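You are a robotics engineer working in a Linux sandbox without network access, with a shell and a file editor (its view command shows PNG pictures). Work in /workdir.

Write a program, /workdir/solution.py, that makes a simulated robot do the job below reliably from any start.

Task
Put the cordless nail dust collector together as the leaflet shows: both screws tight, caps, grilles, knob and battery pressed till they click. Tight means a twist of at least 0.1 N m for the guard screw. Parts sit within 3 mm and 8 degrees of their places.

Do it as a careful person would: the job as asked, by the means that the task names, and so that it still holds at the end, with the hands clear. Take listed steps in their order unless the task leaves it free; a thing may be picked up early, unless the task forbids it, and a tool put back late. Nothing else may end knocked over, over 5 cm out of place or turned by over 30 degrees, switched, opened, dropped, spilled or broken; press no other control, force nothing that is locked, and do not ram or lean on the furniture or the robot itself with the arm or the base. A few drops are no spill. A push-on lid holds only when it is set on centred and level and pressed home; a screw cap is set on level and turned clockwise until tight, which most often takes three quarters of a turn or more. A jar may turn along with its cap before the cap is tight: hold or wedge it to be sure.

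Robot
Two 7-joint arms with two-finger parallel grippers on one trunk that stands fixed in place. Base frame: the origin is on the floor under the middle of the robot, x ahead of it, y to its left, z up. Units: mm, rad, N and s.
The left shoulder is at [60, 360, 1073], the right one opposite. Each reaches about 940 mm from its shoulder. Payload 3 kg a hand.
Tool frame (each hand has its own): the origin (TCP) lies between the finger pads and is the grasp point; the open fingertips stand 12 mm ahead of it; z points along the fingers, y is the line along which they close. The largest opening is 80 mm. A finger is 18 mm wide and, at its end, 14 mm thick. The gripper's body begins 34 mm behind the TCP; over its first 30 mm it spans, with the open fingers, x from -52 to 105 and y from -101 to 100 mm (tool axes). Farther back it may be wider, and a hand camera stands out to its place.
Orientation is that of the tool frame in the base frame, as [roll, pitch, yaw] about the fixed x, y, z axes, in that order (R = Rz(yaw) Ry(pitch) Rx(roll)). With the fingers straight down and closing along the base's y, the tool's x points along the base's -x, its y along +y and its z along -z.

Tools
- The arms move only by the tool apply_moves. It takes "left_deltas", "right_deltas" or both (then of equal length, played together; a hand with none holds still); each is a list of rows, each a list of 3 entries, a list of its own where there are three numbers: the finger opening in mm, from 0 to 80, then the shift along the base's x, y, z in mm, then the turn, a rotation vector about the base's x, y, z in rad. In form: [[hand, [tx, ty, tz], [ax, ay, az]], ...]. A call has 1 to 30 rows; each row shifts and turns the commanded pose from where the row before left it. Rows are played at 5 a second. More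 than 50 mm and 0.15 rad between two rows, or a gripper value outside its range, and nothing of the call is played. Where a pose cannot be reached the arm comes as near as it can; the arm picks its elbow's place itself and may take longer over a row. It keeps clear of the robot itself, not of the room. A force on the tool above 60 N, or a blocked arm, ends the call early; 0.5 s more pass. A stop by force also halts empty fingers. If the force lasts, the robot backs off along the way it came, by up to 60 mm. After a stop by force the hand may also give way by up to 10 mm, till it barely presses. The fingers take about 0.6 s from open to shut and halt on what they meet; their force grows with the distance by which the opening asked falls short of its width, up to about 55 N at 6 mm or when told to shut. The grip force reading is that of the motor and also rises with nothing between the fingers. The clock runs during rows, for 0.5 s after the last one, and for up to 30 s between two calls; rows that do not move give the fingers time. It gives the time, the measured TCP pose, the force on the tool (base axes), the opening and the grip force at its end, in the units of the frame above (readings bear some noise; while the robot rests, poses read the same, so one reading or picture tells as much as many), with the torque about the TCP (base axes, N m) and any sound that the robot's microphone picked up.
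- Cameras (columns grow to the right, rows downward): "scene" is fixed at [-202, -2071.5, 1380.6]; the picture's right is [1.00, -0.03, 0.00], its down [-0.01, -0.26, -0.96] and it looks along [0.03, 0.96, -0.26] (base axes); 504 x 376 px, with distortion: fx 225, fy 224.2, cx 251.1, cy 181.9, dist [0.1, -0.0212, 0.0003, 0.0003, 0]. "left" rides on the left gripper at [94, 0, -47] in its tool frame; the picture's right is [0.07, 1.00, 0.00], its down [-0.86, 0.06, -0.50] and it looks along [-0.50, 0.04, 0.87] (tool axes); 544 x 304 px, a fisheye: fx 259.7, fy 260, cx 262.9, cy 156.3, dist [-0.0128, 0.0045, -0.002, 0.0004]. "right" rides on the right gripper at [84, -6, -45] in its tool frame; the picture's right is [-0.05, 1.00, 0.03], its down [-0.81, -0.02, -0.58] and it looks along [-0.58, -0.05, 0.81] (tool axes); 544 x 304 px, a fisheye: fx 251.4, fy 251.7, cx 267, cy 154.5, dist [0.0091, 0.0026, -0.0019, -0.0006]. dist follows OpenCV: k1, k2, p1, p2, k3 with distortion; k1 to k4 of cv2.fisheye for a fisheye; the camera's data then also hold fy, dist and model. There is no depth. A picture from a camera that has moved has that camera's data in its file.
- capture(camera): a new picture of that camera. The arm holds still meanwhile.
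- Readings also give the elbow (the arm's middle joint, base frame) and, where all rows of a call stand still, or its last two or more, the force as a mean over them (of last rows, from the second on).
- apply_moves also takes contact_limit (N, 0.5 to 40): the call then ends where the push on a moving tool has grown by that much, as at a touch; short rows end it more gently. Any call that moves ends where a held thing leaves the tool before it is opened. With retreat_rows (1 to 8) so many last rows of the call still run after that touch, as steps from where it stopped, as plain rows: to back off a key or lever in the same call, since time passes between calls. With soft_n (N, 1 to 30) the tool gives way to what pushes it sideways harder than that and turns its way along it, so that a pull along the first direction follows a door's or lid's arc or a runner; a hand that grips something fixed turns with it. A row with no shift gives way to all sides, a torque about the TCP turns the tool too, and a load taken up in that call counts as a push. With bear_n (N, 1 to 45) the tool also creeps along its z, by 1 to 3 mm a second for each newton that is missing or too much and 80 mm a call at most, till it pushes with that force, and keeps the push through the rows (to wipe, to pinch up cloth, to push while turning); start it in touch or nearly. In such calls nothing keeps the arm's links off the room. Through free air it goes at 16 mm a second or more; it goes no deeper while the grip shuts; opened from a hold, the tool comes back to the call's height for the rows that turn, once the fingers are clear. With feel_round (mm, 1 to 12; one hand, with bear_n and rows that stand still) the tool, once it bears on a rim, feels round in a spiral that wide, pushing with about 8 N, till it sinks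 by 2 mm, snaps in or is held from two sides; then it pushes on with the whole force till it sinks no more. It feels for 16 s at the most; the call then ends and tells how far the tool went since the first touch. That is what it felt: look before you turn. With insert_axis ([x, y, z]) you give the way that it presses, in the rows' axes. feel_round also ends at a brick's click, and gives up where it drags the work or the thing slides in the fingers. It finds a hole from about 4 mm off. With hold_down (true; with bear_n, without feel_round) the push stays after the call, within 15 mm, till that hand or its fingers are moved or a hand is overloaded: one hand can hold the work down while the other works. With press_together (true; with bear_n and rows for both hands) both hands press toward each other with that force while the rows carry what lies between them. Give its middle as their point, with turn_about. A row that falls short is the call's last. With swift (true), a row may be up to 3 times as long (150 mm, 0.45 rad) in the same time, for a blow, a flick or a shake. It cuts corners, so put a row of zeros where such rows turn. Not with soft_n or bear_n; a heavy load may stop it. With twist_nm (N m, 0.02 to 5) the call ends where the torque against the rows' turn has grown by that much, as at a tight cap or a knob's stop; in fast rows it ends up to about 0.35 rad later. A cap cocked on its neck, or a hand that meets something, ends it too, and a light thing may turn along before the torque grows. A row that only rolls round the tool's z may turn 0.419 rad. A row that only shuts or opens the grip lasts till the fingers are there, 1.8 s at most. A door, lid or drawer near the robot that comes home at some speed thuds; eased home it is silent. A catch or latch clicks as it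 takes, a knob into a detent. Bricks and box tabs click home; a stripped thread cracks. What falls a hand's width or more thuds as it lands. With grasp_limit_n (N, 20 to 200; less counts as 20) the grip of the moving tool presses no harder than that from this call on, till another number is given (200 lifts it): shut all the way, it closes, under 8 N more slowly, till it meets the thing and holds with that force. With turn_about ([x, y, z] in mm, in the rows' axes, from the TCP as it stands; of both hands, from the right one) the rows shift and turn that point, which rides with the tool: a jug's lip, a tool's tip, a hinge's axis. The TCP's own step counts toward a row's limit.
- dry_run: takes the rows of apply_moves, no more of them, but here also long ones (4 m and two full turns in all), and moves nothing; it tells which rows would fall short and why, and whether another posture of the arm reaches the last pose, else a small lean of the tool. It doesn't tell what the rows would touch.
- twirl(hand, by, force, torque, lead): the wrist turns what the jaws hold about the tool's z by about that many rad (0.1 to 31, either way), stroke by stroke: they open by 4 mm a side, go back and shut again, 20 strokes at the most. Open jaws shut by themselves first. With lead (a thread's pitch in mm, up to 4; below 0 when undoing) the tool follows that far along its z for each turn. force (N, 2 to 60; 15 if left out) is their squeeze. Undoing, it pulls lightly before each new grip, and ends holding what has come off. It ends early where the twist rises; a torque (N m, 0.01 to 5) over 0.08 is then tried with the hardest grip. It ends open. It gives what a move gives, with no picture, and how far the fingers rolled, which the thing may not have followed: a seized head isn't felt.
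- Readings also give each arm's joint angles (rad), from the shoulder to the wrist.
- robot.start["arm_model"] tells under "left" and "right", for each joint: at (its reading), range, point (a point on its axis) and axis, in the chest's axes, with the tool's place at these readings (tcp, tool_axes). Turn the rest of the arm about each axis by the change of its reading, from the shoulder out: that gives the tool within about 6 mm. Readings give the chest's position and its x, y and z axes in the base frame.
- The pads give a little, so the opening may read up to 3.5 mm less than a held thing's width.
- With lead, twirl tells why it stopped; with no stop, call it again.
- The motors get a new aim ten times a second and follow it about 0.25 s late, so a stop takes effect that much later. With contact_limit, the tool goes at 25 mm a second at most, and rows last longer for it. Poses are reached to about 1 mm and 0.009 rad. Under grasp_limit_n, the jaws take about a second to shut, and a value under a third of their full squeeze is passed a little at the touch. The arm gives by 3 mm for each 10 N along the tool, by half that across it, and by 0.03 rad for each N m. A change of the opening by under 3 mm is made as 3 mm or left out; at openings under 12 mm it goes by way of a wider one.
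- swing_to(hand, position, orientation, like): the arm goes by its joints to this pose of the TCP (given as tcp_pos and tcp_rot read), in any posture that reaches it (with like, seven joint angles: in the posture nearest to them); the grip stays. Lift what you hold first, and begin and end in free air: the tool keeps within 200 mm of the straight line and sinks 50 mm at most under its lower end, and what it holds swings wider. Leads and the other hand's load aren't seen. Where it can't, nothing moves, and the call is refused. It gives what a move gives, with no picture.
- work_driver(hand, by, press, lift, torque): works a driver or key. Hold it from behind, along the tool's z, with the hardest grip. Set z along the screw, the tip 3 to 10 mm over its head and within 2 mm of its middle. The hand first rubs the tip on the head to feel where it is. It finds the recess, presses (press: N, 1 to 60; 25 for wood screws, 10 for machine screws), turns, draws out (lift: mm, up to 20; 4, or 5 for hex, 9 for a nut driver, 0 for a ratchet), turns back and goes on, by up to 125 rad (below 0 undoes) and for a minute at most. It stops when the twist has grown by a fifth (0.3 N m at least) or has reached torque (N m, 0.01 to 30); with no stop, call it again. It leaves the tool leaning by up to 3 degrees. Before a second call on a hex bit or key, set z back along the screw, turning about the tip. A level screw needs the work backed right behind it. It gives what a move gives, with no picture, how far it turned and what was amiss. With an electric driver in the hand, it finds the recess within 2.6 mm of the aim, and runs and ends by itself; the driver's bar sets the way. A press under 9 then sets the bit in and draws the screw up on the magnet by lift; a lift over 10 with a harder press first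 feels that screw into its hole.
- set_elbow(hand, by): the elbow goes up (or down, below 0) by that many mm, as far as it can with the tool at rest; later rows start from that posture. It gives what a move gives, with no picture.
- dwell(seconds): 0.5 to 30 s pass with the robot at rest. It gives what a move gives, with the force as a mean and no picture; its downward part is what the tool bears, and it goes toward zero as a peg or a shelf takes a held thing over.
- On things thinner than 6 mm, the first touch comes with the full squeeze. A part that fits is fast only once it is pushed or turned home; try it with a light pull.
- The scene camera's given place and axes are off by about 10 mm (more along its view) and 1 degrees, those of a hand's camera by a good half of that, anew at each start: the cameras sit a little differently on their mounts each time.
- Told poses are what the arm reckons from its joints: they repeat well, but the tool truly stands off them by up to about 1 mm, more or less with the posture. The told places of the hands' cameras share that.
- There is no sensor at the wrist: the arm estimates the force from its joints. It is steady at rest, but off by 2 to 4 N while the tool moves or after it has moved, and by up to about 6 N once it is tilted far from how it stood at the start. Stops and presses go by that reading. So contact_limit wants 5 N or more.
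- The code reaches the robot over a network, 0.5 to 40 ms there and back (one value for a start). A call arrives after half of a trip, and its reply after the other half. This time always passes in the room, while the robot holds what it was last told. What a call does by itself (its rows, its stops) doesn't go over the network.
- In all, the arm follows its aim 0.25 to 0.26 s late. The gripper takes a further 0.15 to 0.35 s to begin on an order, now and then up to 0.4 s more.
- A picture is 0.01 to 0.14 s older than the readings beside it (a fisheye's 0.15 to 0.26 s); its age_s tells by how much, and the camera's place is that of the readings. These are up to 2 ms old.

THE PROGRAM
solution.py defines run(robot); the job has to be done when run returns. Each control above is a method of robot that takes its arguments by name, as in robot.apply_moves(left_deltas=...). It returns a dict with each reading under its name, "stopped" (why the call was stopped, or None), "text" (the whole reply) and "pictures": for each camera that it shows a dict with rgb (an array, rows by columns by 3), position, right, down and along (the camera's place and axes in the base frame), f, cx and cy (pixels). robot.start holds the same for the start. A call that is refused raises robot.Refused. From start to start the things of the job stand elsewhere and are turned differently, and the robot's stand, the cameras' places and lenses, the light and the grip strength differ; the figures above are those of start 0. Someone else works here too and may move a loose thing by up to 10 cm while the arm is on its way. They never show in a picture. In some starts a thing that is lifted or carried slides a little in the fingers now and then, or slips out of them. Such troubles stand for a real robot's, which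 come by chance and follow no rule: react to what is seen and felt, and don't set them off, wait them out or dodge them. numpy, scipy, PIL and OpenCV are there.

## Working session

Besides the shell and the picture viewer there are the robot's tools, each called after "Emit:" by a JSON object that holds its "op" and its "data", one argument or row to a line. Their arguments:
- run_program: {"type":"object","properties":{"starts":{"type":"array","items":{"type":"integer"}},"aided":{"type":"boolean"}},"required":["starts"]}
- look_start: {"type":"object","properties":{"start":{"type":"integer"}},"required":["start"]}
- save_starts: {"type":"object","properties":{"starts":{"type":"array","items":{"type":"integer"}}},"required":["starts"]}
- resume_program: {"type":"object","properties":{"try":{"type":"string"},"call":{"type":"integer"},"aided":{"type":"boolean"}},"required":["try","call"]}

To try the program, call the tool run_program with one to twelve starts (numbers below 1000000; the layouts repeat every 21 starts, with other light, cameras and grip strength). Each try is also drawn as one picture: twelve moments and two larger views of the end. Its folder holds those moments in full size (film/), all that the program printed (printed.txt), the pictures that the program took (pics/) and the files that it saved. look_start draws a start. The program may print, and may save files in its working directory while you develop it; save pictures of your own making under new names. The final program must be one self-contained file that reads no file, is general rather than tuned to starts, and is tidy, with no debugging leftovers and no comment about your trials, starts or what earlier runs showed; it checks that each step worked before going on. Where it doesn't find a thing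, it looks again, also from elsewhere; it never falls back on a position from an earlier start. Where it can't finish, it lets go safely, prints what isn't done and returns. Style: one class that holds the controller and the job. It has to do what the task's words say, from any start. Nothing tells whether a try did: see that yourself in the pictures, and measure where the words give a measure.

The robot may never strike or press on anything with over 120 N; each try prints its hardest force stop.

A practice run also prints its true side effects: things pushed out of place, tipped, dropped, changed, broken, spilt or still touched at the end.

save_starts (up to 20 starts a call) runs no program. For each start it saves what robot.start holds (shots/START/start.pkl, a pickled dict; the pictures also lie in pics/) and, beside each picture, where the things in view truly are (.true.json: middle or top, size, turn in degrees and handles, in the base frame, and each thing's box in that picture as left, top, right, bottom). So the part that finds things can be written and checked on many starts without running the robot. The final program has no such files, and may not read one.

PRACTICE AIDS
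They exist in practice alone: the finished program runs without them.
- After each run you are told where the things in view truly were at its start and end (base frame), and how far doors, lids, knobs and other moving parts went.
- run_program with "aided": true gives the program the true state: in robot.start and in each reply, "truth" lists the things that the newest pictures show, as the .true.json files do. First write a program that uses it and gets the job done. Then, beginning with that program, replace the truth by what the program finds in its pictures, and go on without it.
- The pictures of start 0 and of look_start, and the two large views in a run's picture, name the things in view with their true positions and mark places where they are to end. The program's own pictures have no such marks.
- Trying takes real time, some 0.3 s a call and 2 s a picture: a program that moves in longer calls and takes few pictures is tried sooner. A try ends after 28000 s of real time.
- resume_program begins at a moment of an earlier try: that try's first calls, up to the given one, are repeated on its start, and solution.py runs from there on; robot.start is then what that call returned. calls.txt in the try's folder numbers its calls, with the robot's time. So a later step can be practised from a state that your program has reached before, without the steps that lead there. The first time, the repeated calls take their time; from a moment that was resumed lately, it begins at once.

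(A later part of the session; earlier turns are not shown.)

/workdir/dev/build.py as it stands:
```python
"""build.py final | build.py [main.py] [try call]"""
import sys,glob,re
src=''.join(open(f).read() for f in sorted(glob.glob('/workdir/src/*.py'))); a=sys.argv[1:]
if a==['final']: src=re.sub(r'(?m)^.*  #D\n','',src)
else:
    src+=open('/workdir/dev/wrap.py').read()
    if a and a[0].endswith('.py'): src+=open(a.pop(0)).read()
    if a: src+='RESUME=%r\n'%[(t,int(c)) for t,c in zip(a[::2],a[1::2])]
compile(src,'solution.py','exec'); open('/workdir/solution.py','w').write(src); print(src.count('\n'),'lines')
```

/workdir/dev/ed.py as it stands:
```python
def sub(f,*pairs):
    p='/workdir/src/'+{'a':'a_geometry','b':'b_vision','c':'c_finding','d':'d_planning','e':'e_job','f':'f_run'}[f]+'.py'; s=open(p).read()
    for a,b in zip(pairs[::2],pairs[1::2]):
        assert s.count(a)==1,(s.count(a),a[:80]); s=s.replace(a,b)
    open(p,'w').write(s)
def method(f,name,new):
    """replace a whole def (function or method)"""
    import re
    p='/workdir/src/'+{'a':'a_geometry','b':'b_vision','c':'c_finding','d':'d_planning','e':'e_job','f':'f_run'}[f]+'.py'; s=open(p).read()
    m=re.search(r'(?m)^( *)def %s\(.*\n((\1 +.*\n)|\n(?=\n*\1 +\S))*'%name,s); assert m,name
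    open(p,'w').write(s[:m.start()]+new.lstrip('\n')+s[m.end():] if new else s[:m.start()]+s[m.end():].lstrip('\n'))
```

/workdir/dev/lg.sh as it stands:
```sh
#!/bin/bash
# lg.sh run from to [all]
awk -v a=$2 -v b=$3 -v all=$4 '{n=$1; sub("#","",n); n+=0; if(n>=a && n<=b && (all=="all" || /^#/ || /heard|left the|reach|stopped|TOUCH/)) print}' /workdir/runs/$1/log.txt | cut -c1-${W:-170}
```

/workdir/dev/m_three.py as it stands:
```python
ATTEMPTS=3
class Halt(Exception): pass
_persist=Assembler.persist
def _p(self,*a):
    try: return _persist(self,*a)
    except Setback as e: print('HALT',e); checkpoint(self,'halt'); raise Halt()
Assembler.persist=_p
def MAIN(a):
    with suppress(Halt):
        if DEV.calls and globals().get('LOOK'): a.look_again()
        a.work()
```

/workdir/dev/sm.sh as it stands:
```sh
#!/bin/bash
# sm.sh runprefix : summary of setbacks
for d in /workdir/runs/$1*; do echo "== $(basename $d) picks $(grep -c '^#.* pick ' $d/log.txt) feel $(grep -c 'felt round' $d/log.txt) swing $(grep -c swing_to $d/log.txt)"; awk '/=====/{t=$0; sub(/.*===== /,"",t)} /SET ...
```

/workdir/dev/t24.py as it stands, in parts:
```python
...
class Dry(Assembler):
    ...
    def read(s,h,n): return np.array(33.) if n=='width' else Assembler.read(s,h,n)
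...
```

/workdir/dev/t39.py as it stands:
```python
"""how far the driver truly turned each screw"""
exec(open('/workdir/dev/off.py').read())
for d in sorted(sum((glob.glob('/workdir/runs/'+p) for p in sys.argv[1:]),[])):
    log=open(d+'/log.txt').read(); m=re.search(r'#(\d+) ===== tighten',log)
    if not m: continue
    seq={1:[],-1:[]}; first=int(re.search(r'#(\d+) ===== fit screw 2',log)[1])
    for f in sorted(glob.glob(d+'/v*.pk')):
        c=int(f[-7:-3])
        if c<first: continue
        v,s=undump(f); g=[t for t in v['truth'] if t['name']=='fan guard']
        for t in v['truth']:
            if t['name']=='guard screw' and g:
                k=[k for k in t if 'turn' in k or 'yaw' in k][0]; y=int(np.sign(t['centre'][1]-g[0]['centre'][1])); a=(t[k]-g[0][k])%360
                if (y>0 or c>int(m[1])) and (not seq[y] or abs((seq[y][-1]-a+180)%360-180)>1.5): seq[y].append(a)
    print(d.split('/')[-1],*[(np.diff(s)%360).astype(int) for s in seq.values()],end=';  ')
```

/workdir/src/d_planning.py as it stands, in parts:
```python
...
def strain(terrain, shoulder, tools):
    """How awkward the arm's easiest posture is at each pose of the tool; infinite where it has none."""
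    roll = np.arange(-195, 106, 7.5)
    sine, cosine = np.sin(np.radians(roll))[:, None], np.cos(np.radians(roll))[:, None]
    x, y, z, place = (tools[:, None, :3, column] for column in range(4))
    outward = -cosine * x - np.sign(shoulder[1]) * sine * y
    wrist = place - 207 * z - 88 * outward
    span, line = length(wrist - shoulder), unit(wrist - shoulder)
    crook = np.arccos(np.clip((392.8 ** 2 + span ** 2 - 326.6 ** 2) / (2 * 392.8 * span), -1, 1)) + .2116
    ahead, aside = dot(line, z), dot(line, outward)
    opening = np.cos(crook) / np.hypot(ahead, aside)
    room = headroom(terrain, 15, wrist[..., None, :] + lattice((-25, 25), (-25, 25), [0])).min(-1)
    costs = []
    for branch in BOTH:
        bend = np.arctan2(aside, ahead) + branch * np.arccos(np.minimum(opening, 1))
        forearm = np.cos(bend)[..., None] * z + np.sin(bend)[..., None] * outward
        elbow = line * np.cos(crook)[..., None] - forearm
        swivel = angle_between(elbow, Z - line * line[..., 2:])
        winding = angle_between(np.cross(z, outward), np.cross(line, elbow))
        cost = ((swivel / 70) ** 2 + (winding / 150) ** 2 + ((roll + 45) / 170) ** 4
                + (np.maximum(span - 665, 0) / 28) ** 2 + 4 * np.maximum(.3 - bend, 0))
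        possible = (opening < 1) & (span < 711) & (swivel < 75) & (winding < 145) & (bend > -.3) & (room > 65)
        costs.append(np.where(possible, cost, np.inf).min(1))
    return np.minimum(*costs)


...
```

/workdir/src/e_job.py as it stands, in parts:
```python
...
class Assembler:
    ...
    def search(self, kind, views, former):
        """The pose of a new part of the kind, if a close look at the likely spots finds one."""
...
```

```bash
cd /workdir && W=190 dev/lg.sh 050_start36 566 660 | grep -v "find\|housing" | tail -32;  W=150 dev/lg.sh 050_start36 626 637 all; W=170 dev/lg.sh 050_start36 931 994 | grep -v "find\|housing" | head -16; W=150 dev/lg.sh 050_start28 829 831 all
```

```text
#567 board board@[672. -38. 725.] err[0.5 0.4 0.7] t0/0
#571 inspect 0.72 filter@[679.   2. 782.] err[-0.1 -0.2  1.3] t6/7
  574 l n8 t1121/2039 [679.6   0.9 806.5] F [ 1. -0.  3.] M0.06 w0.0/28 conta=6 TOUCH4
#590 pressed 3.29 []
#591 SETBACK it is not in its seat
#612 board board@[672. -38. 725.] err[0.5 0.1 0.7] t0/0
  615 r n8 t1210/2195 [679.7   1.2 805.2] F [0. 2. 0.] M-0.04 w0.0/31 conta=6 TOUCH5
#623 pressed -0.65 []
#624 ===== fit filter 2
#628 inspect 0.87 filter@[ 704. -222.  732.] err[ 0.4  0.6 -0.2] t1/0
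#628 draw 0 [ 1.2 11.2 11.5]
#628 drag filter 1.52 [ 0.9 -0.4  0. ]
  631 r n8 t1232/2234 [ 699.1 -219.5  754.4] F [-1.  2.  1.] M-0.02 w0.0/31 conta=6 TOUCH7
  635 r n6 t1236/2245 [ 704.  -220.5  754.5] F [-2.  2. -1.] M-0.23 w8.1/4 conta=15 |stopped in row 4 (right hand): the force on the tool passed its limit at 64 N (the readings are from afte
#640 inspect 0.92 filter@[ 706. -223.  732.] err[0.4 1.1 0.3] t1/0
#640 plan filter inf left 0 direct <[ 706. -223.  745.] [-0.  0.] -153> <[685. -81. 791.] [-0. -0.] -85>
#640 plan filter 9.33 right 18 [  60. -304.  -42.] <[ 709. -229.  744.] [37. 19.] -63> <[ 766. -328.  744.] [-42.  -4.] 96>
#640 plan filter inf left 0 direct <[ 706. -223.  745.] [-0.  0.] -153> <[685. -81. 791.] [-0. -0.] -85>
#640 plan filter inf left 0 direct <[ 706. -223.  745.] [-0.  0.] -153> <[685. -81. 791.] [-0. -0.] -85>
#644 inspect 0.76 battery@[ 726. -305.  745.] err[0.6 0.6 0.5] t0/0
#644 plan battery 4.04 right 0 [  54. -312.  -42.] <[ 726. -305.  765.] [-0.  0.] 14> <[ 761. -343.  765.] [ 0. -0.] 36>
#646 pick battery right <[ 726. -305.  765.] [-0.  0.] 14> 0.81 74 [ 0.2  0.1 -0.3] battery@[ 726. -305.  746.] err[0.6 0.6 0.7] t0/0
#654 plan filter inf left 0 direct <[ 706. -223.  745.] [-0.  0.] -153> <[685. -81. 791.] [-0. -0.] -85>
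#654 SETBACK no hand can get at it
  627 r n6 t1224/2222 [ 752.6 -176.1  806.2] F [-1.  2.  1.] M0.06 w79.5/0 
#628 inspect 0.87 filter@[ 704. -222.  732.] err[ 0.4  0.6 -0.2] t1/0
#628 draw 0 [ 1.2 11.2 11.5]
#628 drag filter 1.52 [ 0.9 -0.4  0. ]
  629 r n7 t1229/2229 [ 699.4 -219.6  775.1] F [-2.  1.  2.] M-0.12 w0.0/31 
  630 r n4 t1230/2230 [ 699.4 -219.8  757.2] F [-1.  2.  0.] M0.02 w0.0/31 conta=8 
  631 r n8 t1232/2234 [ 699.1 -219.5  754.4] F [-1.  2.  1.] M-0.02 w0.0/31 conta=6 TOUCH7
  632 r n1 t1233/2236 [ 699.2 -219.5  754.3] F [-1.  1.  5.] M0.00 w0.0/31 
  633 r n1 t1234/2239 [ 699.2 -219.5  754.3] F [-2.  1.  8.] M0.00 w0.0/31 
  634 r n1 t1234/2241 [ 699.2 -219.5  754.3] F [-3.  0. 10.] M0.01 w0.0/31 
  635 r n6 t1236/2245 [ 704.  -220.5  754.5] F [-2.  2. -1.] M-0.23 w8.1/4 conta=15 |stopped in row 4 (right hand): the force on the tool passed its l
  636 r n3 t1237/2247 [ 703.9 -220.7  784. ] F [-2.  1. -0.] M-0.20 w0.0/0 
  637 r n8 t1239/2250 [ 682.6 -166.6  806.1] F [-1.  3. -0.] M-0.07 w79.8/0 
#931 board board@[673. -38. 725.] err[0.5 0.3 0.7] t0/0
#936 inspect 0.91 rest@[612. -44. 777.] err[0.4 0.2 0.4] t3/4
#940 inspect 0.91 rest@[613. -44. 777.] err[0.6 0.1 0.2] t3/4
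#940 plan rest 7.50 right 20 direct <[612. -41. 798.] [-18.  -2.] 96> <[612. -44. 793.] [-15.  -1.] 95>
#942 pick rest right <[612. -41. 798.] [-18.  -2.] 96> 0.79 39 [-0.2 -0.6  0.2] rest@[613. -44. 777.] err[0.6 0.1 0.2] t3/4
#947 held 0.75 27 [ 0.6 -0.1 -0.2] [-0.1  0.2 -0.1] rest@[612. -47. 812.] err[0.2 0.4 0.3] t0/0
#949 held 0.79 55 [ 0.1  0.  -0.1] [-0.1 -0.2 -0. ] rest@[611. -45. 786.] err[0.3 0.1 0.5] t0/0
#951 lowered [0.3 0.1 0.5] of 9.00
#954 pushed [0.3 0.1 0.6]
#957 seated 0.82 39 [ 0.4  0.1  0.4  0.3 -0.   0. ] rest@[611. -47. 773.] err[-0.5 -1.6  0.8] t0/0
  960 r n8 t1873/3266 [612.2 -46.8 800.8] F [-3.  0.  6.] M-0.01 w0.0/20 conta=6 |TOUCH6
#965 pressed -0.05 []
#966 ===== push the board back
#993 slid 91.79
#993 ===== take the left hand away
#993 ===== take the right hand away
  829 r n7 t1550/2754 [ 678.8 -315.   756.5] F [-1.  0. -1.] M0.04 w48.6/0 conta=8 
  830 r n2 t1551/2759 [ 678.7 -315.2  756.3] F [-2. -0.  2.] M-0.09 w38.1/50 grasp=200 
  831 r n2 t1553/2761 [ 678.6 -315.2  756.3] F [-1. -1. -0.] M0.01 w46.1/0 
```

```bash
cd /workdir && python3 - <<'E'
exec(open('/workdir/dev/ed.py').read())
sub('d','(winding < 145)','(winding < 110)')
E
python3 dev/t24.py 050_start41:285 3 15 16 20 2>&1 | tail -5; python3 dev/build.py dev/m_three.py
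```

```text
050_start41:285 24s resL5(0,0)> scrL7(0,74) dinf d1 batR7(45,45)> [110]
3 28s [-90] scrR11(0,0)> scrR14(3,10)> d2 dinf batR11(0,0)> batR6(32,58)> [90]
15 36s resL9(0,0)> [-90] scrR13(0,0)> scrR13(0,0)> d1 d1 batR4(0,0)> resR7(15,15) [90]
16 33s capR15(44,26)> [-128] capR8(46,24)> scrR8(0,0)> scrR11(0,0)> d1 dinf griR7(28,42) batR7(32,58)> [128]
20 35s capR8(44,34)> capR17(44,26)> scrL10(0,0)> [-90] capR8(46,24)> scrR12(0,0)> d1 d1 batR8(45,45)> resR7(0,0) [89]
2114 lines
```

Emit:
{"op": "run_program", "data": {
  "starts": [46,47,48,49,50,51,52,62],
  "aided": true
}}

```text
start 46: the program ran to its end; ended at 1392 s after 814 calls; force stops 1, the hardest at 66 N; side effects: none; picture: runs/051_start46/film.png
truly, at the start (base frame, mm): fan guard middle [859.0, 193.0, 751.0], turned -69.0 degrees; fan wheel middle [659.0, 290.0, 748.0], turned 146.0 degrees; filter cartridge middle [841.0, -332.0, 749.0], turned 27.0 degrees; fan wheel middle [577.0, 27.0, 748.0], turned -9.0 degrees; filter cartridge middle [821.0, -425.0, 749.0], turned 81.0 degrees; wrist rest middle [583.0, 198.0, 756.0], turned 80.0 degrees; hub cap middle [575.0, -86.0, 744.0], turned -113.0 degrees; guard screw middle [676.0, -453.0, 744.0], turned -76.0 degrees; filter grille middle [839.0, -522.0, 745.0], turned 163.0 degrees; hub cap middle [728.0, 240.0, 744.0], turned 120.0 degrees; guard screw middle [674.0, -416.0, 744.0], turned -62.0 degrees; filter grille middle [647.0, -557.0, 745.0], turned 18.0 degrees; speed knob middle [882.0, -39.0, 747.0], turned 137.0 degrees; battery pack middle [726.0, -435.0, 749.0], turned -102.0 degrees; dust collector housing middle [733.0, -132.0, 766.0], turned -92.0 degrees; dust collector board middle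 [728.0, -132.0, 741.0], turned -92.0 degrees
truly, at the end (base frame, mm): fan guard middle [739.0, -133.0, 793.0], turned -92.0 degrees; filter cartridge middle [740.0, -92.0, 795.0], turned 88.0 degrees; filter cartridge middle [737.0, -174.0, 795.0], turned 88.0 degrees; wrist rest middle [666.0, -131.0, 789.0], turned 88.0 degrees; guard screw middle [735.0, -227.0, 782.0], turned -121.0 degrees; filter grille middle [740.0, -92.0, 804.0], turned 89.0 degrees; guard screw middle [741.0, -39.0, 782.0], turned 13.0 degrees; filter grille middle [737.0, -174.0, 804.0], turned -92.0 degrees; speed knob middle [804.0, -65.0, 790.0], turned -6.0 degrees; battery pack middle [801.0, -175.0, 781.0], turned 88.0 degrees; cross screwdriver middle [602.0, -419.0, 755.0], turned -93.0 degrees
sim 1392 real 2676 cpu 207 calls 814 rss 537

start 47: the program ran to its end; ended at 1434 s after 831 calls; force stops 0; side effects: none; picture: runs/051_start47/film.png
truly, at the start (base frame, mm): fan guard middle [858.0, 259.0, 752.0], turned -177.0 degrees; fan wheel middle [678.0, 312.0, 749.0], turned -41.0 degrees; filter cartridge middle [851.0, -278.0, 750.0], turned -143.0 degrees; fan wheel middle [720.0, 169.0, 749.0], turned -64.0 degrees; filter cartridge middle [885.0, -379.0, 750.0], turned -143.0 degrees; wrist rest middle [609.0, 205.0, 759.0], turned 128.0 degrees; hub cap middle [781.0, 90.0, 745.0], turned 175.0 degrees; filter grille middle [902.0, -491.0, 746.0], turned 89.0 degrees; hub cap middle [550.0, 219.0, 745.0], turned -138.0 degrees; filter grille middle [776.0, -458.0, 746.0], turned -37.0 degrees; speed knob middle [614.0, -188.0, 748.0], turned 161.0 degrees; battery pack middle [772.0, -341.0, 750.0], turned 138.0 degrees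; dust collector housing middle [745.0, -81.0, 767.0], turned -85.0 degrees; dust collector board middle [740.0, -82.0, 742.0], turned -85.0 degrees; cross screwdriver middle [651.0, -381.0, 756.0], turned -85.0 degrees; dust collector leaflet middle [1027.0, -95.0, 861.0], turned -84.0 degrees
truly, at the end (base frame, mm): fan guard middle [748.0, -81.0, 794.0], turned -85.0 degrees; filter cartridge middle [745.0, -40.0, 796.0], turned -85.0 degrees; filter cartridge middle [752.0, -121.0, 796.0], turned -86.0 degrees; wrist rest middle [677.0, -86.0, 790.0], turned 95.0 degrees; guard screw middle [757.0, -174.0, 783.0], turned -144.0 degrees; filter grille middle [752.0, -121.0, 805.0], turned 95.0 degrees; guard screw middle [740.0, 13.0, 783.0], turned 36.0 degrees; filter grille middle [744.0, -40.0, 805.0], turned -85.0 degrees; speed knob middle [806.0, -5.0, 791.0], turned 173.0 degrees; battery pack middle [815.0, -115.0, 781.0], turned 95.0 degrees; cross screwdriver middle [653.0, -383.0, 756.0], turned -85.0 degrees
sim 1434 real 2668 cpu 228 calls 831 rss 531

start 48: the program ran to its end; ended at 1349 s after 776 calls; force stops 0; side effects: none; picture: runs/051_start48/film.png
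truly, at the start (base frame, mm): fan guard middle [797.0, 142.0, 752.0], turned 85.0 degrees; fan wheel middle [717.0, 307.0, 749.0], turned 20.0 degrees; filter cartridge middle [808.0, -310.0, 750.0], turned -176.0 degrees; fan wheel middle [561.0, 3.0, 749.0], turned -66.0 degrees; filter cartridge middle [787.0, -422.0, 750.0], turned -79.0 degrees; wrist rest middle [563.0, 181.0, 757.0], turned 94.0 degrees; filter grille middle [817.0, -501.0, 746.0], turned -96.0 degrees; hub cap middle [577.0, -185.0, 745.0], turned -154.0 degrees; filter grille middle [698.0, -565.0, 746.0], turned 49.0 degrees; speed knob middle [720.0, -316.0, 748.0], turned 159.0 degrees; battery pack middle [786.0, -565.0, 750.0], turned 164.0 degrees; cross screwdriver middle [587.0, -417.0, 756.0], turned -91.0 degrees; dust collector housing middle [714.0, -130.0, 767.0], turned -91.0 degrees; dust collector board middle [709.0, -130.0, 742.0], turned -91.0 degrees
truly, at the end (base frame, mm): fan guard middle [716.0, -131.0, 794.0], turned 90.0 degrees; fan wheel middle [715.0, -89.0, 761.0], turned -28.0 degrees; filter cartridge middle [716.0, -172.0, 796.0], turned -89.0 degrees; filter cartridge middle [716.0, -90.0, 796.0], turned -90.0 degrees; wrist rest middle [644.0, -131.0, 790.0], turned 90.0 degrees; hub cap middle [716.0, -90.0, 776.0], turned 36.0 degrees; guard screw middle [716.0, -225.0, 783.0], turned -178.0 degrees; filter grille middle [716.0, -172.0, 804.0], turned -90.0 degrees; hub cap middle [716.0, -172.0, 776.0], turned 90.0 degrees; guard screw middle [716.0, -37.0, 783.0], turned 21.0 degrees; filter grille middle [716.0, -90.0, 804.0], turned 90.0 degrees; speed knob middle [780.0, -61.0, 791.0], turned 121.0 degrees; battery pack middle [780.0,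 -171.0, 781.0], turned 91.0 degrees; cross screwdriver middle [593.0, -419.0, 756.0], turned -91.0 degrees
sim 1349 real 2414 cpu 192 calls 776 rss 534

start 49: the program ran to its end; ended at 1075 s after 493 calls; force stops 0; side effects: none; picture: runs/051_start49/film.png
truly, at the start (base frame, mm): fan guard middle [829.0, 283.0, 742.0], turned 128.0 degrees; fan wheel middle [688.0, 317.0, 739.0], turned -173.0 degrees; filter cartridge middle [838.0, -253.0, 740.0], turned -109.0 degrees; fan wheel middle [707.0, 224.0, 739.0], turned 7.0 degrees; filter cartridge middle [812.0, -385.0, 740.0], turned -34.0 degrees; wrist rest middle [552.0, 250.0, 741.0], turned 101.0 degrees; hub cap middle [599.0, -27.0, 735.0], turned -106.0 degrees; guard screw middle [588.0, -90.0, 734.0], turned 50.0 degrees; filter grille middle [813.0, -481.0, 735.0], turned -85.0 degrees; hub cap middle [702.0, 88.0, 735.0], turned 120.0 degrees; filter grille middle [692.0, -457.0, 735.0], turned -8.0 degrees; speed knob middle [641.0, -392.0, 738.0], turned 106.0 degrees; battery pack middle [584.0, -210.0, 740.0], turned -180.0 degrees; cross screwdriver middle [602.0, -369.0, 745.0], turned -90.0 degrees; dust collector housing middle [723.0, -80.0, 756.0], turned -90.0 degrees; dust collector board middle [718.0, -80.0, 732.0], turned -90.0 degrees
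truly, at the end (base frame, mm): fan guard middle [658.0, -79.0, 784.0], turned 90.0 degrees; fan wheel middle [657.0, -38.0, 751.0], turned 125.0 degrees; filter cartridge middle [768.0, -251.0, 740.0], turned -109.0 degrees; fan wheel middle [657.0, -120.0, 751.0], turned -93.0 degrees; filter cartridge middle [744.0, -384.0, 740.0], turned -34.0 degrees; wrist rest middle [675.0, -311.0, 745.0], turned 76.0 degrees; guard screw middle [657.0, 15.0, 772.0], turned 94.0 degrees; filter grille middle [745.0, -479.0, 735.0], turned -85.0 degrees; hub cap middle [657.0, -38.0, 765.0], turned 142.0 degrees; guard screw middle [657.0, -173.0, 772.0], turned -83.0 degrees; filter grille middle [624.0, -456.0, 735.0], turned -7.0 degrees; speed knob middle [572.0, -392.0, 738.0], turned 107.0 degrees; battery pack middle [514.0, -211.0, 740.0], turned -180.0 degrees; cross screwdriver middle [533.0, -369.0, 745.0], turned -90.0 degrees; dust collector housing middle [652.0, -79.0, 756.0], turned -90.0 degrees; dust collector board middle [647.0, -79.0, 732.0], turned -90.0 degrees
HALT no hand can get at it
sim 1075 real 1849 cpu 298 calls 493 rss 525

start 50: the program ran to its end; ended at 1617 s after 882 calls; force stops 0; side effects: none; picture: runs/051_start50/film.png
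truly, at the start (base frame, mm): fan guard middle [826.0, 236.0, 745.0], turned 95.0 degrees; fan wheel middle [723.0, 353.0, 742.0], turned -59.0 degrees; filter cartridge middle [780.0, -247.0, 743.0], turned 6.0 degrees; fan wheel middle [682.0, 198.0, 742.0], turned 34.0 degrees; filter cartridge middle [910.0, -347.0, 739.0], turned 8.0 degrees; wrist rest middle [611.0, 241.0, 751.0], turned 91.0 degrees; hub cap middle [791.0, 86.0, 738.0], turned -168.0 degrees; guard screw middle [674.0, -346.0, 737.0], turned -77.0 degrees; filter grille middle [873.0, -478.0, 738.0], turned -146.0 degrees; hub cap middle [660.0, 274.0, 738.0], turned 22.0 degrees; guard screw middle [703.0, -377.0, 737.0], turned -43.0 degrees; filter grille middle [730.0, -501.0, 738.0], turned -170.0 degrees; speed knob middle [844.0, -59.0, 741.0], turned -6.0 degrees; battery pack middle [784.0, -357.0, 743.0], turned -84.0 degrees; cross screwdriver middle [616.0, -359.0, 748.0], turned -89.0 degrees; dust collector housing middle [729.0, -67.0, 759.0], turned -89.0 degrees
truly, at the end (base frame, mm): fan guard middle [731.0, -67.0, 787.0], turned 91.0 degrees; filter cartridge middle [730.0, -26.0, 789.0], turned 92.0 degrees; filter cartridge middle [731.0, -108.0, 789.0], turned 91.0 degrees; wrist rest middle [659.0, -68.0, 782.0], turned 91.0 degrees; guard screw middle [733.0, -161.0, 775.0], turned -111.0 degrees; filter grille middle [731.0, -108.0, 797.0], turned -88.0 degrees; guard screw middle [728.0, 27.0, 775.0], turned 58.0 degrees; filter grille middle [730.0, -26.0, 797.0], turned 92.0 degrees; speed knob middle [793.0, 5.0, 784.0], turned 74.0 degrees; battery pack middle [795.0, -105.0, 774.0], turned 91.0 degrees; cross screwdriver middle [622.0, -361.0, 748.0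], turned -89.0 degrees
sim 1617 real 3066 cpu 348 calls 882 rss 545

start 51: the program ran to its end; ended at 1301 s after 698 calls; force stops 0; side effects: none; picture: runs/051_start51/film.png
truly, at the start (base frame, mm): fan guard middle [807.0, 122.0, 743.0], turned -90.0 degrees; fan wheel middle [703.0, 270.0, 740.0], turned 74.0 degrees; filter cartridge middle [859.0, -461.0, 741.0], turned 149.0 degrees; fan wheel middle [691.0, 91.0, 740.0], turned 136.0 degrees; filter cartridge middle [733.0, -447.0, 741.0], turned -17.0 degrees; wrist rest middle [569.0, 172.0, 747.0], turned 71.0 degrees; hub cap middle [646.0, 43.0, 736.0], turned 74.0 degrees; filter grille middle [820.0, -599.0, 737.0], turned 34.0 degrees; hub cap middle [592.0, 37.0, 736.0], turned 137.0 degrees; guard screw middle [684.0, -451.0, 735.0], turned 25.0 degrees; filter grille middle [714.0, -605.0, 736.0], turned 126.0 degrees; speed knob middle [596.0, -138.0, 739.0], turned -24.0 degrees; battery pack middle [586.0, -262.0, 741.0], turned 177.0 degrees; dust collector housing middle [719.0, -161.0, 758.0], turned -91.0 degrees; dust collector board middle [714.0, -161.0, 733.0], turned -91.0 degrees; cross screwdriver middle [597.0, -449.0, 747.0], turned -91.0 degrees
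truly, at the end (base frame, mm): fan guard middle [723.0, -164.0, 785.0], turned -91.0 degrees; filter cartridge middle [723.0, -205.0, 787.0], turned -91.0 degrees; filter cartridge middle [724.0, -123.0, 787.0], turned 89.0 degrees; wrist rest middle [652.0, -162.0, 781.0], turned 89.0 degrees; guard screw middle [724.0, -69.0, 774.0], turned 93.0 degrees; filter grille middle [723.0, -205.0, 795.0], turned -90.0 degrees; guard screw middle [722.0, -257.0, 774.0], turned -101.0 degrees; filter grille middle [724.0, -123.0, 795.0], turned 90.0 degrees; speed knob middle [788.0, -94.0, 782.0], turned 125.0 degrees; battery pack middle [787.0, -204.0, 772.0], turned 89.0 degrees; cross screwdriver middle [597.0, -451.0, 747.0], turned -91.0 degrees
sim 1301 real 2354 cpu 242 calls 698 rss 517

start 52: the program ran to its end; ended at 1379 s after 807 calls; force stops 0; side effects: none; picture: runs/051_start52/film.png
truly, at the start (base frame, mm): fan guard middle [864.0, 234.0, 748.0], turned -2.0 degrees; fan wheel middle [589.0, 34.0, 745.0], turned -23.0 degrees; filter cartridge middle [838.0, -265.0, 745.0], turned -94.0 degrees; fan wheel middle [567.0, 305.0, 745.0], turned 55.0 degrees; filter cartridge middle [689.0, -484.0, 745.0], turned -94.0 degrees; wrist rest middle [691.0, 294.0, 753.0], turned 52.0 degrees; hub cap middle [617.0, 124.0, 741.0], turned 72.0 degrees; filter grille middle [871.0, -483.0, 741.0], turned 105.0 degrees; hub cap middle [767.0, 87.0, 741.0], turned -16.0 degrees; guard screw middle [601.0, -121.0, 740.0], turned -59.0 degrees; filter grille middle [581.0, -184.0, 741.0], turned -81.0 degrees; speed knob middle [740.0, -288.0, 744.0], turned 114.0 degrees; battery pack middle [691.0, -383.0, 746.0], turned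 0.0 degrees; dust collector housing middle [744.0, -89.0, 762.0], turned -88.0 degrees; dust collector board middle [739.0, -89.0, 738.0], turned -88.0 degrees; cross screwdriver middle [633.0, -382.0, 751.0], turned -88.0 degrees
truly, at the end (base frame, mm): fan guard middle [751.0, -89.0, 790.0], turned 91.0 degrees; filter cartridge middle [750.0, -48.0, 791.0], turned -89.0 degrees; filter cartridge middle [751.0, -130.0, 791.0], turned -89.0 degrees; wrist rest middle [679.0, -91.0, 785.0], turned 91.0 degrees; filter grille middle [751.0, -130.0, 800.0], turned 91.0 degrees; guard screw middle [749.0, 4.0, 778.0], turned -8.0 degrees; filter grille middle [750.0, -48.0, 800.0], turned 91.0 degrees; speed knob middle [814.0, -19.0, 787.0], turned 134.0 degrees; battery pack middle [816.0, -129.0, 777.0], turned 91.0 degrees; cross screwdriver middle [637.0, -383.0, 751.0], turned -89.0 degrees
sim 1379 real 2557 cpu 198 calls 807 rss 534

start 62: the program ran to its end; ended at 1514 s after 851 calls; force stops 0; side effects: none; picture: runs/051_start62/film.png
truly, at the start (base frame, mm): fan guard middle [846.0, 268.0, 749.0], turned -95.0 degrees; fan wheel middle [722.0, 360.0, 746.0], turned 143.0 degrees; filter cartridge middle [861.0, -244.0, 747.0], turned -84.0 degrees; fan wheel middle [672.0, 190.0, 746.0], turned 52.0 degrees; filter cartridge middle [847.0, -347.0, 747.0], turned 42.0 degrees; wrist rest middle [609.0, 49.0, 754.0], turned 86.0 degrees; hub cap middle [560.0, 42.0, 730.0], turned -137.0 degrees; filter grille middle [832.0, -479.0, 743.0], turned 142.0 degrees; hub cap middle [532.0, 247.0, 730.0], turned 78.0 degrees; guard screw middle [550.0, -44.0, 729.0], turned -96.0 degrees; filter grille middle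 [727.0, -453.0, 743.0], turned 162.0 degrees; speed knob middle [876.0, -121.0, 745.0], turned -24.0 degrees; battery pack middle [736.0, -344.0, 747.0], turned -78.0 degrees; dust collector housing middle [746.0, -53.0, 764.0], turned -87.0 degrees; dust collector board middle [741.0, -53.0, 739.0], turned -87.0 degrees; cross screwdriver middle [642.0, -349.0, 752.0], turned -87.0 degrees
truly, at the end (base frame, mm): fan guard middle [750.0, -52.0, 791.0], turned -86.0 degrees; filter cartridge middle [747.0, -11.0, 793.0], turned -86.0 degrees; filter cartridge middle [753.0, -93.0, 793.0], turned 94.0 degrees; wrist rest middle [679.0, -58.0, 787.0], turned 94.0 degrees; guard screw middle [757.0, -146.0, 780.0], turned -121.0 degrees; filter grille middle [753.0, -93.0, 801.0], turned 94.0 degrees; guard screw middle [744.0, 41.0, 780.0], turned 174.0 degrees; filter grille middle [747.0, -11.0, 801.0], turned 94.0 degrees; speed knob middle [809.0, 22.0, 788.0], turned -126.0 degrees; battery pack middle [817.0, -88.0, 778.0], turned 94.0 degrees; cross screwdriver middle [644.0, -352.0, 752.0], turned -87.0 degrees
sim 1514 real 2803 cpu 243 calls 851 rss 531
```

```bash
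cd /workdir && python3 - <<'E'
exec(open('/workdir/dev/ed.py').read())
sub('d','(winding < 110)','(winding < 145)','(winding / 150) ** 2 + ((roll','(winding / 150) ** 2 + np.maximum(winding - 105, 0) / 2 + ((roll')
E
dev/sm.sh 051 | cut -c1-260; grep -B7 -A2 "passed its limit" runs/051_start46/log.txt | cut -c1-200; python3 dev/t39.py '051*'; python3 dev/t24.py 050_start41:285 3 16 7 2>&1 | tail -5
```

```text
== 051_start46 picks 19 feel 1 swing 1
[tighten the screws]   473 l n18 t901/1749 [572.1 212.6 947.8] w79.5/0 left hand out of reach, approached as far as the arm can: row 8 (row 8: joint 5, 6 at its end (1 is 
[tighten the screws]   474 l n4 t902/1750 [571.3 212.4 955.4] w79.5/0 left hand out of reach, approached as far as the arm can: row 2 (row 2: joint 5, 6 at its end (1 is a
== 051_start47 picks 17 feel 3 swing 1
== 051_start48 picks 19 feel 1 swing 1
[tighten the screws]   456 l n18 t885/1550 [554.2 233.4 952.1] w79.9/0 left hand out of reach, approached as far as the arm can: row 8 (row 8: joint 5, 6 at its end (1 is 
[tighten the screws]   457 l n4 t886/1552 [553.1 233.4 958.9] w79.9/0 left hand out of reach, approached as far as the arm can: row 2 (row 2: joint 5, 6 at its end (1 is a
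== 051_start49 picks 12 feel 1 swing 0
[fit screw 2] #378 SETBACK it slipped out of the fingers
[tighten the screws] #416 SETBACK no hand can get at it
[tighten the screws] #452 SETBACK no hand can get at it
[tighten the screws] #488 SETBACK no hand can get at it
== 051_start50 picks 19 feel 5 swing 0
[fit filter 2] #546 SETBACK it is no longer there
[fit filter 2] #614 SETBACK it does not go in
== 051_start51 picks 18 feel 1 swing 0
[fit knob 1] #606 SETBACK it slipped out of the fingers
== 051_start52 picks 16 feel 1 swing 0
[push the board back] #768 SETBACK the board does not slide
== 051_start62 picks 22 feel 4 swing 1
  146 r n4 t301/727 [ 647.2 -170.2  794.7] F [ 0. -1.  3.] M0.25 w0.0/38 conta=8 
  147 r n8 t303/731 [ 647.  -170.4  792.5] F [ 1. -1.  1.] M0.17 w0.0/37 conta=6 TOUCH6
  148 r n1 t303/733 [ 647.  -170.5  792.3] F [ 1. -0.  8.] M0.19 w0.0/38 
  149 r n1 t304/735 [ 647.1 -170.6  792.2] F [-2. -2. 17.] M0.18 w0.0/38 
  150 r n1 t305/737 [ 647.  -170.6  792. ] F [-1. -2. 24.] M0.18 w0.0/38 
  151 r n1 t306/739 [ 647.1 -170.5  791.9] F [-0. -1. 32.] M0.21 w0.0/38 
  152 r n1 t306/741 [ 647.  -170.5  791.7] F [-1. -2. 39.] M0.21 w0.0/38 
  153 r n1 t308/745 [ 648.  -171.3  791.5] F [-2. -4. 11.] M0.20 w0.0/0 heard: snap||stopped in row 1 (right hand): the force on the tool passed its limit at 66 N (the readings are from after the stop
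  154 r n1 t308/747 [ 647.2 -170.9  791.6] F [ 3. -2.  4.] M0.12 w0.0/0 
#154 pressed 0.12 ['snap']
051_start46 [331 349] [328];  051_start47 [350 325] [341 331];  051_start48 [ 97 263  97 263  97 297] [283];  051_start49 [] [];  051_start50 [323] [312];  051_start51 [324] [323];  051_start52 [312] [314];  051_start62 [335  25 335  25 335 311] [327];  050_start41:285 28s resL5(0,0)> scrL7(0,74) d2 d1 batR7(45,45)> [110]
3 31s [-90] scrR11(0,0)> scrR14(3,10)> d2 d2 batR11(0,0)> batR6(32,58)> [90]
16 38s capR15(44,26)> [-128] capR8(46,24)> scrR8(0,0)> scrR11(0,0)> d1 d4 griR7(28,42) batR7(32,58)> [128]
7 28s resR8(28,0)> [-70] scrR12(0,0)> d3 d2 filR4(0,0)> batL11(0,0)> batR7(45,45)> [69]
```

```bash
cd /workdir && W=110 dev/lg.sh 051_start52 745 807 all | grep -v "find\|n1[0-9] \|n2[0-9] " | head -60; cat dev/t39.py
```

```text
  745 l n1 t1262/2390 [544.3 143.4 752.3] F [-17.   2.  -9.] M-0.26 w0.0/27 
  746 l n1 t1262/2392 [544.5 143.4 752.4] F [-38.   5.   2.] M-0.23 w0.0/27 
  747 l n1 t1263/2395 [553.2 143.5 754.8] F [-19.   0. -11.] M-0.24 w0.0/27 
  748 l n1 t1264/2398 [553.3 143.5 754.9] F [-41.   4.   7.] M-0.19 w0.0/28 
  749 l n1 t1265/2401 [563.2 143.2 755.5] F [-18.   0.  -7.] M-0.19 w0.0/27 
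  750 l n1 t1265/2403 [563.3 143.2 755.6] F [-37.   2.  11.] M-0.17 w0.0/27 
  751 l n1 t1266/2407 [570.5 143.3 756.3] F [-24.   0.  -3.] M-0.17 w0.0/27 
  752 l n1 t1267/2409 [570.6 143.3 756.4] F [-43.   3.  10.] M-0.14 w0.0/28 
  753 l n1 t1268/2412 [579.1 143.4 756.5] F [-25.   1.  -4.] M-0.27 w0.0/28 
  754 l n1 t1268/2414 [579.2 143.4 756.5] F [-44.   3.  10.] M-0.18 w0.0/26 
  755 l n1 t1269/2417 [588.2 144.1 757.2] F [-22.  -1.  -4.] M-0.15 w0.0/27 
  756 l n1 t1270/2420 [588.4 144.1 757.3] F [-44.   3.  13.] M-0.14 w0.0/27 
  757 l n1 t1271/2423 [588.5 144.1 757.3] F [-41.   2.  -1.] M-0.13 w0.0/27 
  758 l n1 t1271/2425 [588.6 144.1 757.4] F [-44.   2.   0.] M-0.12 w0.0/27 
  759 l n1 t1272/2428 [588.7 143.9 757.3] F [-46.   2.   1.] M-0.12 w0.0/27 
  760 l n1 t1273/2430 [588.8 143.9 757.3] F [-46.   3.   3.] M-0.13 w0.0/27 
  761 l n1 t1274/2433 [588.9 143.9 757.4] F [-46.   4.   4.] M-0.11 w0.0/27 
  762 l n2 t1274/2435 [584.9 143.6 757.4] F [0. 0. 0.] M-0.25 w0.0/27 
  763 l n4 t1276/2436 [584.6 143.2 807.6] F [-0.  0.  1.] M-0.37 w0.0/27 
  767 r n7 t1285/2444 [629.3 -72.1 937.3] F [-1. -0.  0.] M-0.05 w80.0/0 
#768 housing 5 0.80 [-1.5 -0.3 -0.8 -0.  -0.1 -0.2] housing@[728. -90. 761.] err[ 0.2 -0.4 -0.9] t0/0
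#768 slid 55.56
#768 SETBACK the board does not slide
#789 housing 5 0.76 [-0.5  0.1 -0.4 -0.1  0.   0.1] housing@[728. -90. 761.] err[-0.4 -0.3 -0.6] t0/0
#789 board board@[723. -91. 737.] err[-0.4 -0.6 -0.6] t0/0
  791 l n9 t1352/2522 [579.6 144.1 750.8] F [1. 0. 1.] M-0.11 w0.0/27 conta=8 
  793 r n9 t1358/2527 [ 659.7 -339.9  749.8] F [ 1. -0.  2.] M-0.13 w0.0/28 conta=8 
  794 l n1 t1359/2527 [586.8 144.2 750.8] F [-0.  1.  2.] M-0.22 w0.0/28 
  795 l n1 t1360/2529 [588.5 144.3 751. ] F [-14.   1.   3.] M-0.28 w0.0/27 
  796 l n1 t1360/2531 [588.6 144.3 751.1] F [-32.   4.   2.] M-0.25 w0.0/27 
  797 l n1 t1361/2534 [597.9 144.8 752.3] F [-17.   2.  -9.] M-0.28 w0.0/27 
  798 l n1 t1362/2537 [598.  144.8 752.4] F [-38.   5.   0.] M-0.23 w0.0/27 
  799 l n1 t1363/2540 [607.3 144.3 755.2] F [-15.   0. -10.] M-0.27 w0.0/27 
  800 l n1 t1364/2542 [603.6 144.4 755.3] F [0. 2. 1.] M-0.22 w0.0/27 
  801 l n4 t1365/2543 [603.6 144.4 805.3] F [ 1.  1. -0.] M-0.27 w0.0/27 
  805 r n7 t1374/2552 [647.1 -71.4 937.3] F [ 2. -3. -0.] M-0.13 w79.6/0 
#806 housing 5 0.80 [-1.3 -0.5 -0.5 -0.  -0.1 -0.2] housing@[746. -90. 761.] err[ 0.3 -0.3 -0.7] t0/0
#806 slid 19.95
#806 ===== take the left hand away
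#806 ===== take the right hand away
"""how far the driver truly turned each screw"""
exec(open('/workdir/dev/off.py').read())
for d in sorted(sum((glob.glob('/workdir/runs/'+p) for p in sys.argv[1:]),[])):
    log=open(d+'/log.txt').read(); m=re.search(r'#(\d+) ===== tighten',log)
    if not m: continue
    seq={1:[],-1:[]}; first=int(re.search(r'#(\d+) ===== fit screw 2',log)[1])
    for f in sorted(glob.glob(d+'/v*.pk')):
        c=int(f[-7:-3])
        if c<first: continue
        v,s=undump(f); g=[t for t in v['truth'] if t['name']=='fan guard']
        for t in v['truth']:
            if t['name']=='guard screw' and g:
                k=[k for k in t if 'turn' in k or 'yaw' in k][0]; y=int(np.sign(t['centre'][1]-g[0]['centre'][1])); a=(t[k]-g[0][k])%360
                if (y>0 or c>int(m[1])) and (not seq[y] or abs((seq[y][-1]-a+180)%360-180)>1.5): seq[y].append(a)
    print(d.split('/')[-1],*[(np.diff(s)%360).astype(int) for s in seq.values()],end=';  ')
```

```bash
cd /workdir && W=170 dev/lg.sh 051_start50 540 680 | grep -v "find\|housing" | head -34; grep -h "twists" runs/051_start{48,62}/log.txt | cut -c1-250
```

```text
#541 pressed -0.58 []
#542 ===== fit filter 2
#546 inspect 0.30 filter@[ 897. -352.  775.] err[ 38.2 -13.3  38.5] t89/10
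#546 SETBACK it is no longer there
#567 board board@[652. -68. 735.] err[-0.9 -0.3  0.3] t0/0
#572 inspect 0.88 filter@[ 858. -339.  737.] err[-0.9 -0.1 -0.2] t10/10
#572 plan filter 2.54 right 7 direct <[ 857. -341.  752.] [ 16. -17.] 30> <[ 663. -113.  804.] [32.  1.] 92>
#574 pick filter right <[ 857. -341.  752.] [ 16. -17.] 30> 0.61 79 [-0.2 -0.2 -0.2] filter@[ 858. -339.  737.] err[-0.9 -0.1 -0.2] t10/10
#579   slid? 0.43 0.61 [-0.3 -0.1 -4.3 -0.2 -9.3 -0.1]
#579 held 0.61 41 [-2.7 -0.  -3.7] [-0.2 -9.3 -0.1] filter@[ 663. -108.  830.] err[ 0.1 -0.4  4.2] t10/1
#581 held 0.63 83 [ 0.  -0.   0.2] [-0.   0.3 -0.1] filter@[ 664. -108.  800.] err[-0.3  0.8  4.5] t0/9
  583 r n6 t1093/2070 [ 663.7 -110.6  807.3] F [-1. -1. -1.] M0.25 w69.0/51 conta=7 TOUCH5
#583 lowered [0.5 0.4 7.5] of 6.00
#588 pushed [-0.1 -0.6  7. ]
#589 felt round [-2.1 -2.1  6.8]
#592 held 0.67 41 [0.4 0.2 0.2] [-0.4  0.4 -0.3] filter@[ 664. -110.  823.] err[-0.3  1.   3.5] t1/8
#594 held 0.67 83 [-0.2 -0.1  0.2] [ 0.2 -0.1  0.2] filter@[ 662. -109.  799.] err[-0.4  1.4  3.4] t1/7
  596 r n6 t1121/2162 [ 661.6 -111.3  806.5] F [ 0. -1. -0.] M0.10 w69.0/51 conta=7 TOUCH5
#596 lowered [ 0.6 -0.5  6.1] of 6.00
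#600 pushed [ 0.3 -0.6  6.1]
#601 felt round [-0.7  0.1  5.8]
#604 held 0.74 41 [-0.3  0.1 -0.1] [-0.  -0.8 -0.1] filter@[ 659. -109.  821.] err[-0.6  1.1  3.3] t1/7
#606 held 0.68 83 [ 0.  -0.  -0.1] [ 0.  -0.2  0.1] filter@[ 660. -109.  799.] err[-0.2  1.6  3.7] t0/9
  608 r n6 t1148/2249 [ 660.1 -111.8  806.8] F [-0. -0.  0.] M0.16 w69.0/51 conta=7 TOUCH4
#608 lowered [-0.2 -0.4  6.7] of 6.00
#612 pushed [-0.1 -0.2  6.7]
  613 r n3 t1162/2294 [ 660.4 -110.8  806.1] F [-1. -1. -1.] M0.28 w69.0/51 bear_=12 feel_=3 the right tool went since the first touch: [0.3, 0.8, -0.8]|stopped in row 3 
#613 felt round [0.1 0.6 6. ]
#614 SETBACK it does not go in
  617 r n4 t1171/2306 [ 859.5 -340.3  754.5] F [-0.  0. -0.] M0.16 w69.0/51 conta=6 TOUCH4
  619 r n30 t1174/2312 [ 859.2 -340.4  754.6] F [-1. -2. -1.] M0.12 w69.0/51 conta=8 TOUCH6
#642 board board@[652. -68. 735.] err[-0.8 -0.4  0.3] t0/0
#647 inspect 0.85 filter@[ 859. -339.  737.] err[-0.2  0.1  0.1] t17/17
#647 plan filter 2.98 right 7 direct <[ 859. -339.  752.] [  8. -13.] 30> <[ 660. -113.  804.] [32.  1.] 91>
#449 twists 0.22 0.22 0.25 0.26 0.24 0.39 0.29 0.37 0.38 0.39 0.38 0.45 0.43 0.36 0.46 0.40 0.75 0.80 0.63 [-0.1  0.1  0.2  2.3  1.2  0.9 -2.1] free -0.29 net 1.01
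#485 twists 0.15 0.15 0.15 0.17 0.18 0.30 0.48 0.42 0.55 0.54 0.56 0.46 0.59 0.56 0.59 0.63 0.75 [ 0.1  0.3  0.3  2.   1.   0.9 -2. ] free -0.16 net 0.82
#493 twists 0.38 0.36 0.37 0.36 0.41 0.19 0.17 0.04 0.19 0.10 -0.08 0.09 0.12 0.01 -0.12 -0.06 -0.05 0.10 0.21 0.18 0.11 0.45 0.03 0.35 [-0.2  0.3  0.6  2.1  1.6  0.2 -2. ] free -0.13 net 0.41
#529 twists 0.38 0.38 0.38 0.38 0.09 0.28 0.19 0.32 0.28 0.41 0.52 0.36 0.57 0.57 0.34 0.42 0.76 0.84 0.85 [-0.   0.5  0.7  1.9  1.1  0.3 -1.7] free -0.07 net 0.89
```

```bash
cd /workdir && grep -H "twists" runs/0{48,50,51}_start*/log.txt | python3 -c "
import sys,re,numpy as np
for l in sys.stdin:
    t=np.array(re.search('twists ([^[]*)',l)[1].split(),float); rise=t[-3:].mean()-np.convolve(t[-18:],[.25]*4,'valid').min()
    print(l[5:16].strip('/l'),len(t),'rise %.2f'%rise,l.split('free')[1].strip(),end=' | ')
"; echo; python3 dev/t39.py '048*' '050*'; W=200 dev/lg.sh 051_start46 436 478 all | grep -v " n1 " | cut -c1-200 | tail -22
```

```text
048_start28 23 rise 0.47 -0.26 net 0.63 | 048_start28 24 rise 0.40 -0.21 net 0.56 | 048_start30 24 rise 0.31 -0.37 net 0.49 | 048_start30 18 rise 0.47 -0.27 net 0.60 | 048_start31 24 rise 0.18 0.19 net 0.08 | 048_start31 11 rise 0.51 0.16 net 0.28 | 048_start31 10 rise 0.55 0.08 net 0.42 | 048_start31 21 rise 0.48 0.32 net 0.12 | 048_start31 21 rise 0.48 0.25 net 0.21 | 048_start31 20 rise 0.62 0.43 net 0.24 | 048_start31 7 rise 0.59 0.18 net 0.34 | 048_start37 24 rise 0.44 -0.18 net 0.32 | 048_start37 23 rise 0.49 -0.21 net 0.61 | 048_start38 21 rise 0.48 0.13 net 0.41 | 048_start38 21 rise 0.48 0.02 net 0.43 | 050_start28 23 rise 0.49 -0.18 net 0.67 | 050_start28 24 rise 0.38 -0.09 net 0.48 | 050_start33 24 rise 0.48 -0.16 net 0.39 | 050_start33 24 rise 0.52 -0.20 net 0.44 | 050_start36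 22 rise 0.54 -0.13 net 0.50 | 050_start36 24 rise 0.30 -0.14 net 0.22 | 050_start36 10 rise 0.55 -0.31 net 0.67 | 050_start45 20 rise 0.50 0.09 net 0.39 | 050_start45 14 rise 0.56 -0.14 net 0.54 | 051_start46 14 rise 0.49 0.24 net 0.23 | 051_start46 16 rise 0.61 0.18 net 0.53 | 051_start46 22 rise 0.46 0.11 net 0.45 | 051_start47 23 rise 0.53 0.22 net 0.26 | 051_start47 11 rise 0.47 -0.03 net 0.61 | 051_start47 22 rise 0.51 0.26 net 0.20 | 051_start47 11 rise 0.46 -0.00 net 0.73 | 051_start48 19 rise 0.48 -0.29 net 1.01 | 051_start48 17 rise 0.50 -0.16 net 0.82 | 051_start50 22 rise 0.51 -0.04 net 0.75 | 051_start50 24 rise 0.42 -0.06 net 0.60 | 051_start51 17 rise 0.57 0.01 net 0.53 | 051_start51 12 rise 0.47 -0.05 net 0.57 | 051_start52 19 rise 0.52 -0.05 net 0.78 | 051_start52 24 rise 0.17 -0.10 net 0.39 | 051_start62 24 rise 0.33 -0.13 net 0.41 | 051_start62 19 rise 0.60 -0.07 net 0.89 | 
048_start28 [330] [338];  048_start30 [305] [328];  048_start31 [355 346 354] [348 353 344];  048_start37 [ 93 267  93 267  93 338] [345];  048_start38 [328] [323];  050_start28 [326] [325];  050_start33 [328] [322];  050_start36 [336   2] [334 341];  050_start45 [182 178 182 178 182 178 333] [344];    436 r n3 t842/1640 [ 515.1 -338.7  782.2] F [ 1. -0. -2.] M0.13 w32.7/49 
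  437 r n28 t849/1647 [654.5 -36.2 984.9] F [ 3. -1. -2.] M0.00 w32.7/49 
  438 l n16 t853/1652 [616.7  58.7 899.9] F [ 2. -0. -0.] M-0.20 w79.5/0 
  440 l n7 t855/1655 [557.9  -1.1 899.8] F [ 1. -2. -0.] M0.03 w79.5/0 
  442 l n17 t861/1663 [ 600.   520.2 1010.7] F [ 0. -2.  0.] M0.06 w79.5/0 
#442 tip 0.61 [-2.4  0.2  0.5] [ 1.2  0.8 -0.9] driver@[651. -37. 914.] err[-2.9 -1.2  4.6] t1/87
#442 housing 5 0.69 [-0.5 -2.4 -1.1 -0.2  0.  -0.3] housing@[ 643. -132.  764.] err[-0.6 -2.6 -1.7] t0/0
  443 r n2 t869/1679 [653.5 -35.3 975.9] F [ 2. -0. -2.] M0.20 w32.7/49 
  444 r n12 t871/1683 [654.3 -35.2 965.9] F [0. 0. 0.] M-0.01 w32.7/50 conta=6 |TOUCH8
  462 r n2 t885/1726 [653.5 -39.1 974.7] F [ 3. -0. -1.] M0.26 w32.7/49 
#466 twists 0.01 0.01 0.01 0.01 -0.11 0.14 0.13 0.30 0.31 0.43 0.36 0.33 0.47 0.60 [-0.5  0.7  1.   1.8  0.3  0.8 -1.7] free 0.24 net 0.23
  467 r n12 t890/1733 [653.7 -35.5 984.9] F [ 1. -1. -0.] M0.12 w32.7/49 
  468 r n5 t892/1736 [653.8 -35.6 985.1] F [ 1. -1. -0.] M0.12 w32.7/49 
  469 l n16 t896/1740 [617.2  56.2 899.6] F [ 1. -1.  0.] M-0.13 w79.5/0 
  471 l n10 t899/1745 [551.7 -37.7 899.2] F [ 1. -2. -3.] M0.11 w79.5/0 
  473 l n18 t901/1749 [572.1 212.6 947.8] F [ 0. -2. -1.] M0.05 w79.5/0 left hand out of reach, approached as far as the arm can: row 8 (row 8: joint 5, 6 at its end (1 is at the shoulder); short by 3
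  474 l n4 t902/1750 [571.3 212.4 955.4] F [ 1. -1. -1.] M-0.10 w79.5/0 left hand out of reach, approached as far as the arm can: row 2 (row 2: joint 5, 6 at its end (1 is at the shoulder); short by 2
  475 l swing_to n0 t906/1755 [ 599.7  520.6 1010.4] F [ 1. -2. -0.] M0.02 w79.5/0 
#475 tip 0.68 [-1.7  0.7  0.2] [-0.6  0.2  1.8] driver@[651. -36. 913.] err[-4.2  1.4  4.2] t1/87
#475 housing 5 0.69 [ 0.2  2.  -0.3 -0.1  0.1  0.3] housing@[ 644. -130.  765.] err[-0.4 -0.6 -0.9] t0/0
  476 r n2 t915/1778 [654.6 -36.9 976. ] F [ 0. -1. -1.] M-0.08 w32.3/49 
  477 r n12 t917/1783 [654.9 -36.3 965.6] F [ 1. -0.  0.] M0.22 w32.3/49 conta=6 |TOUCH9
```

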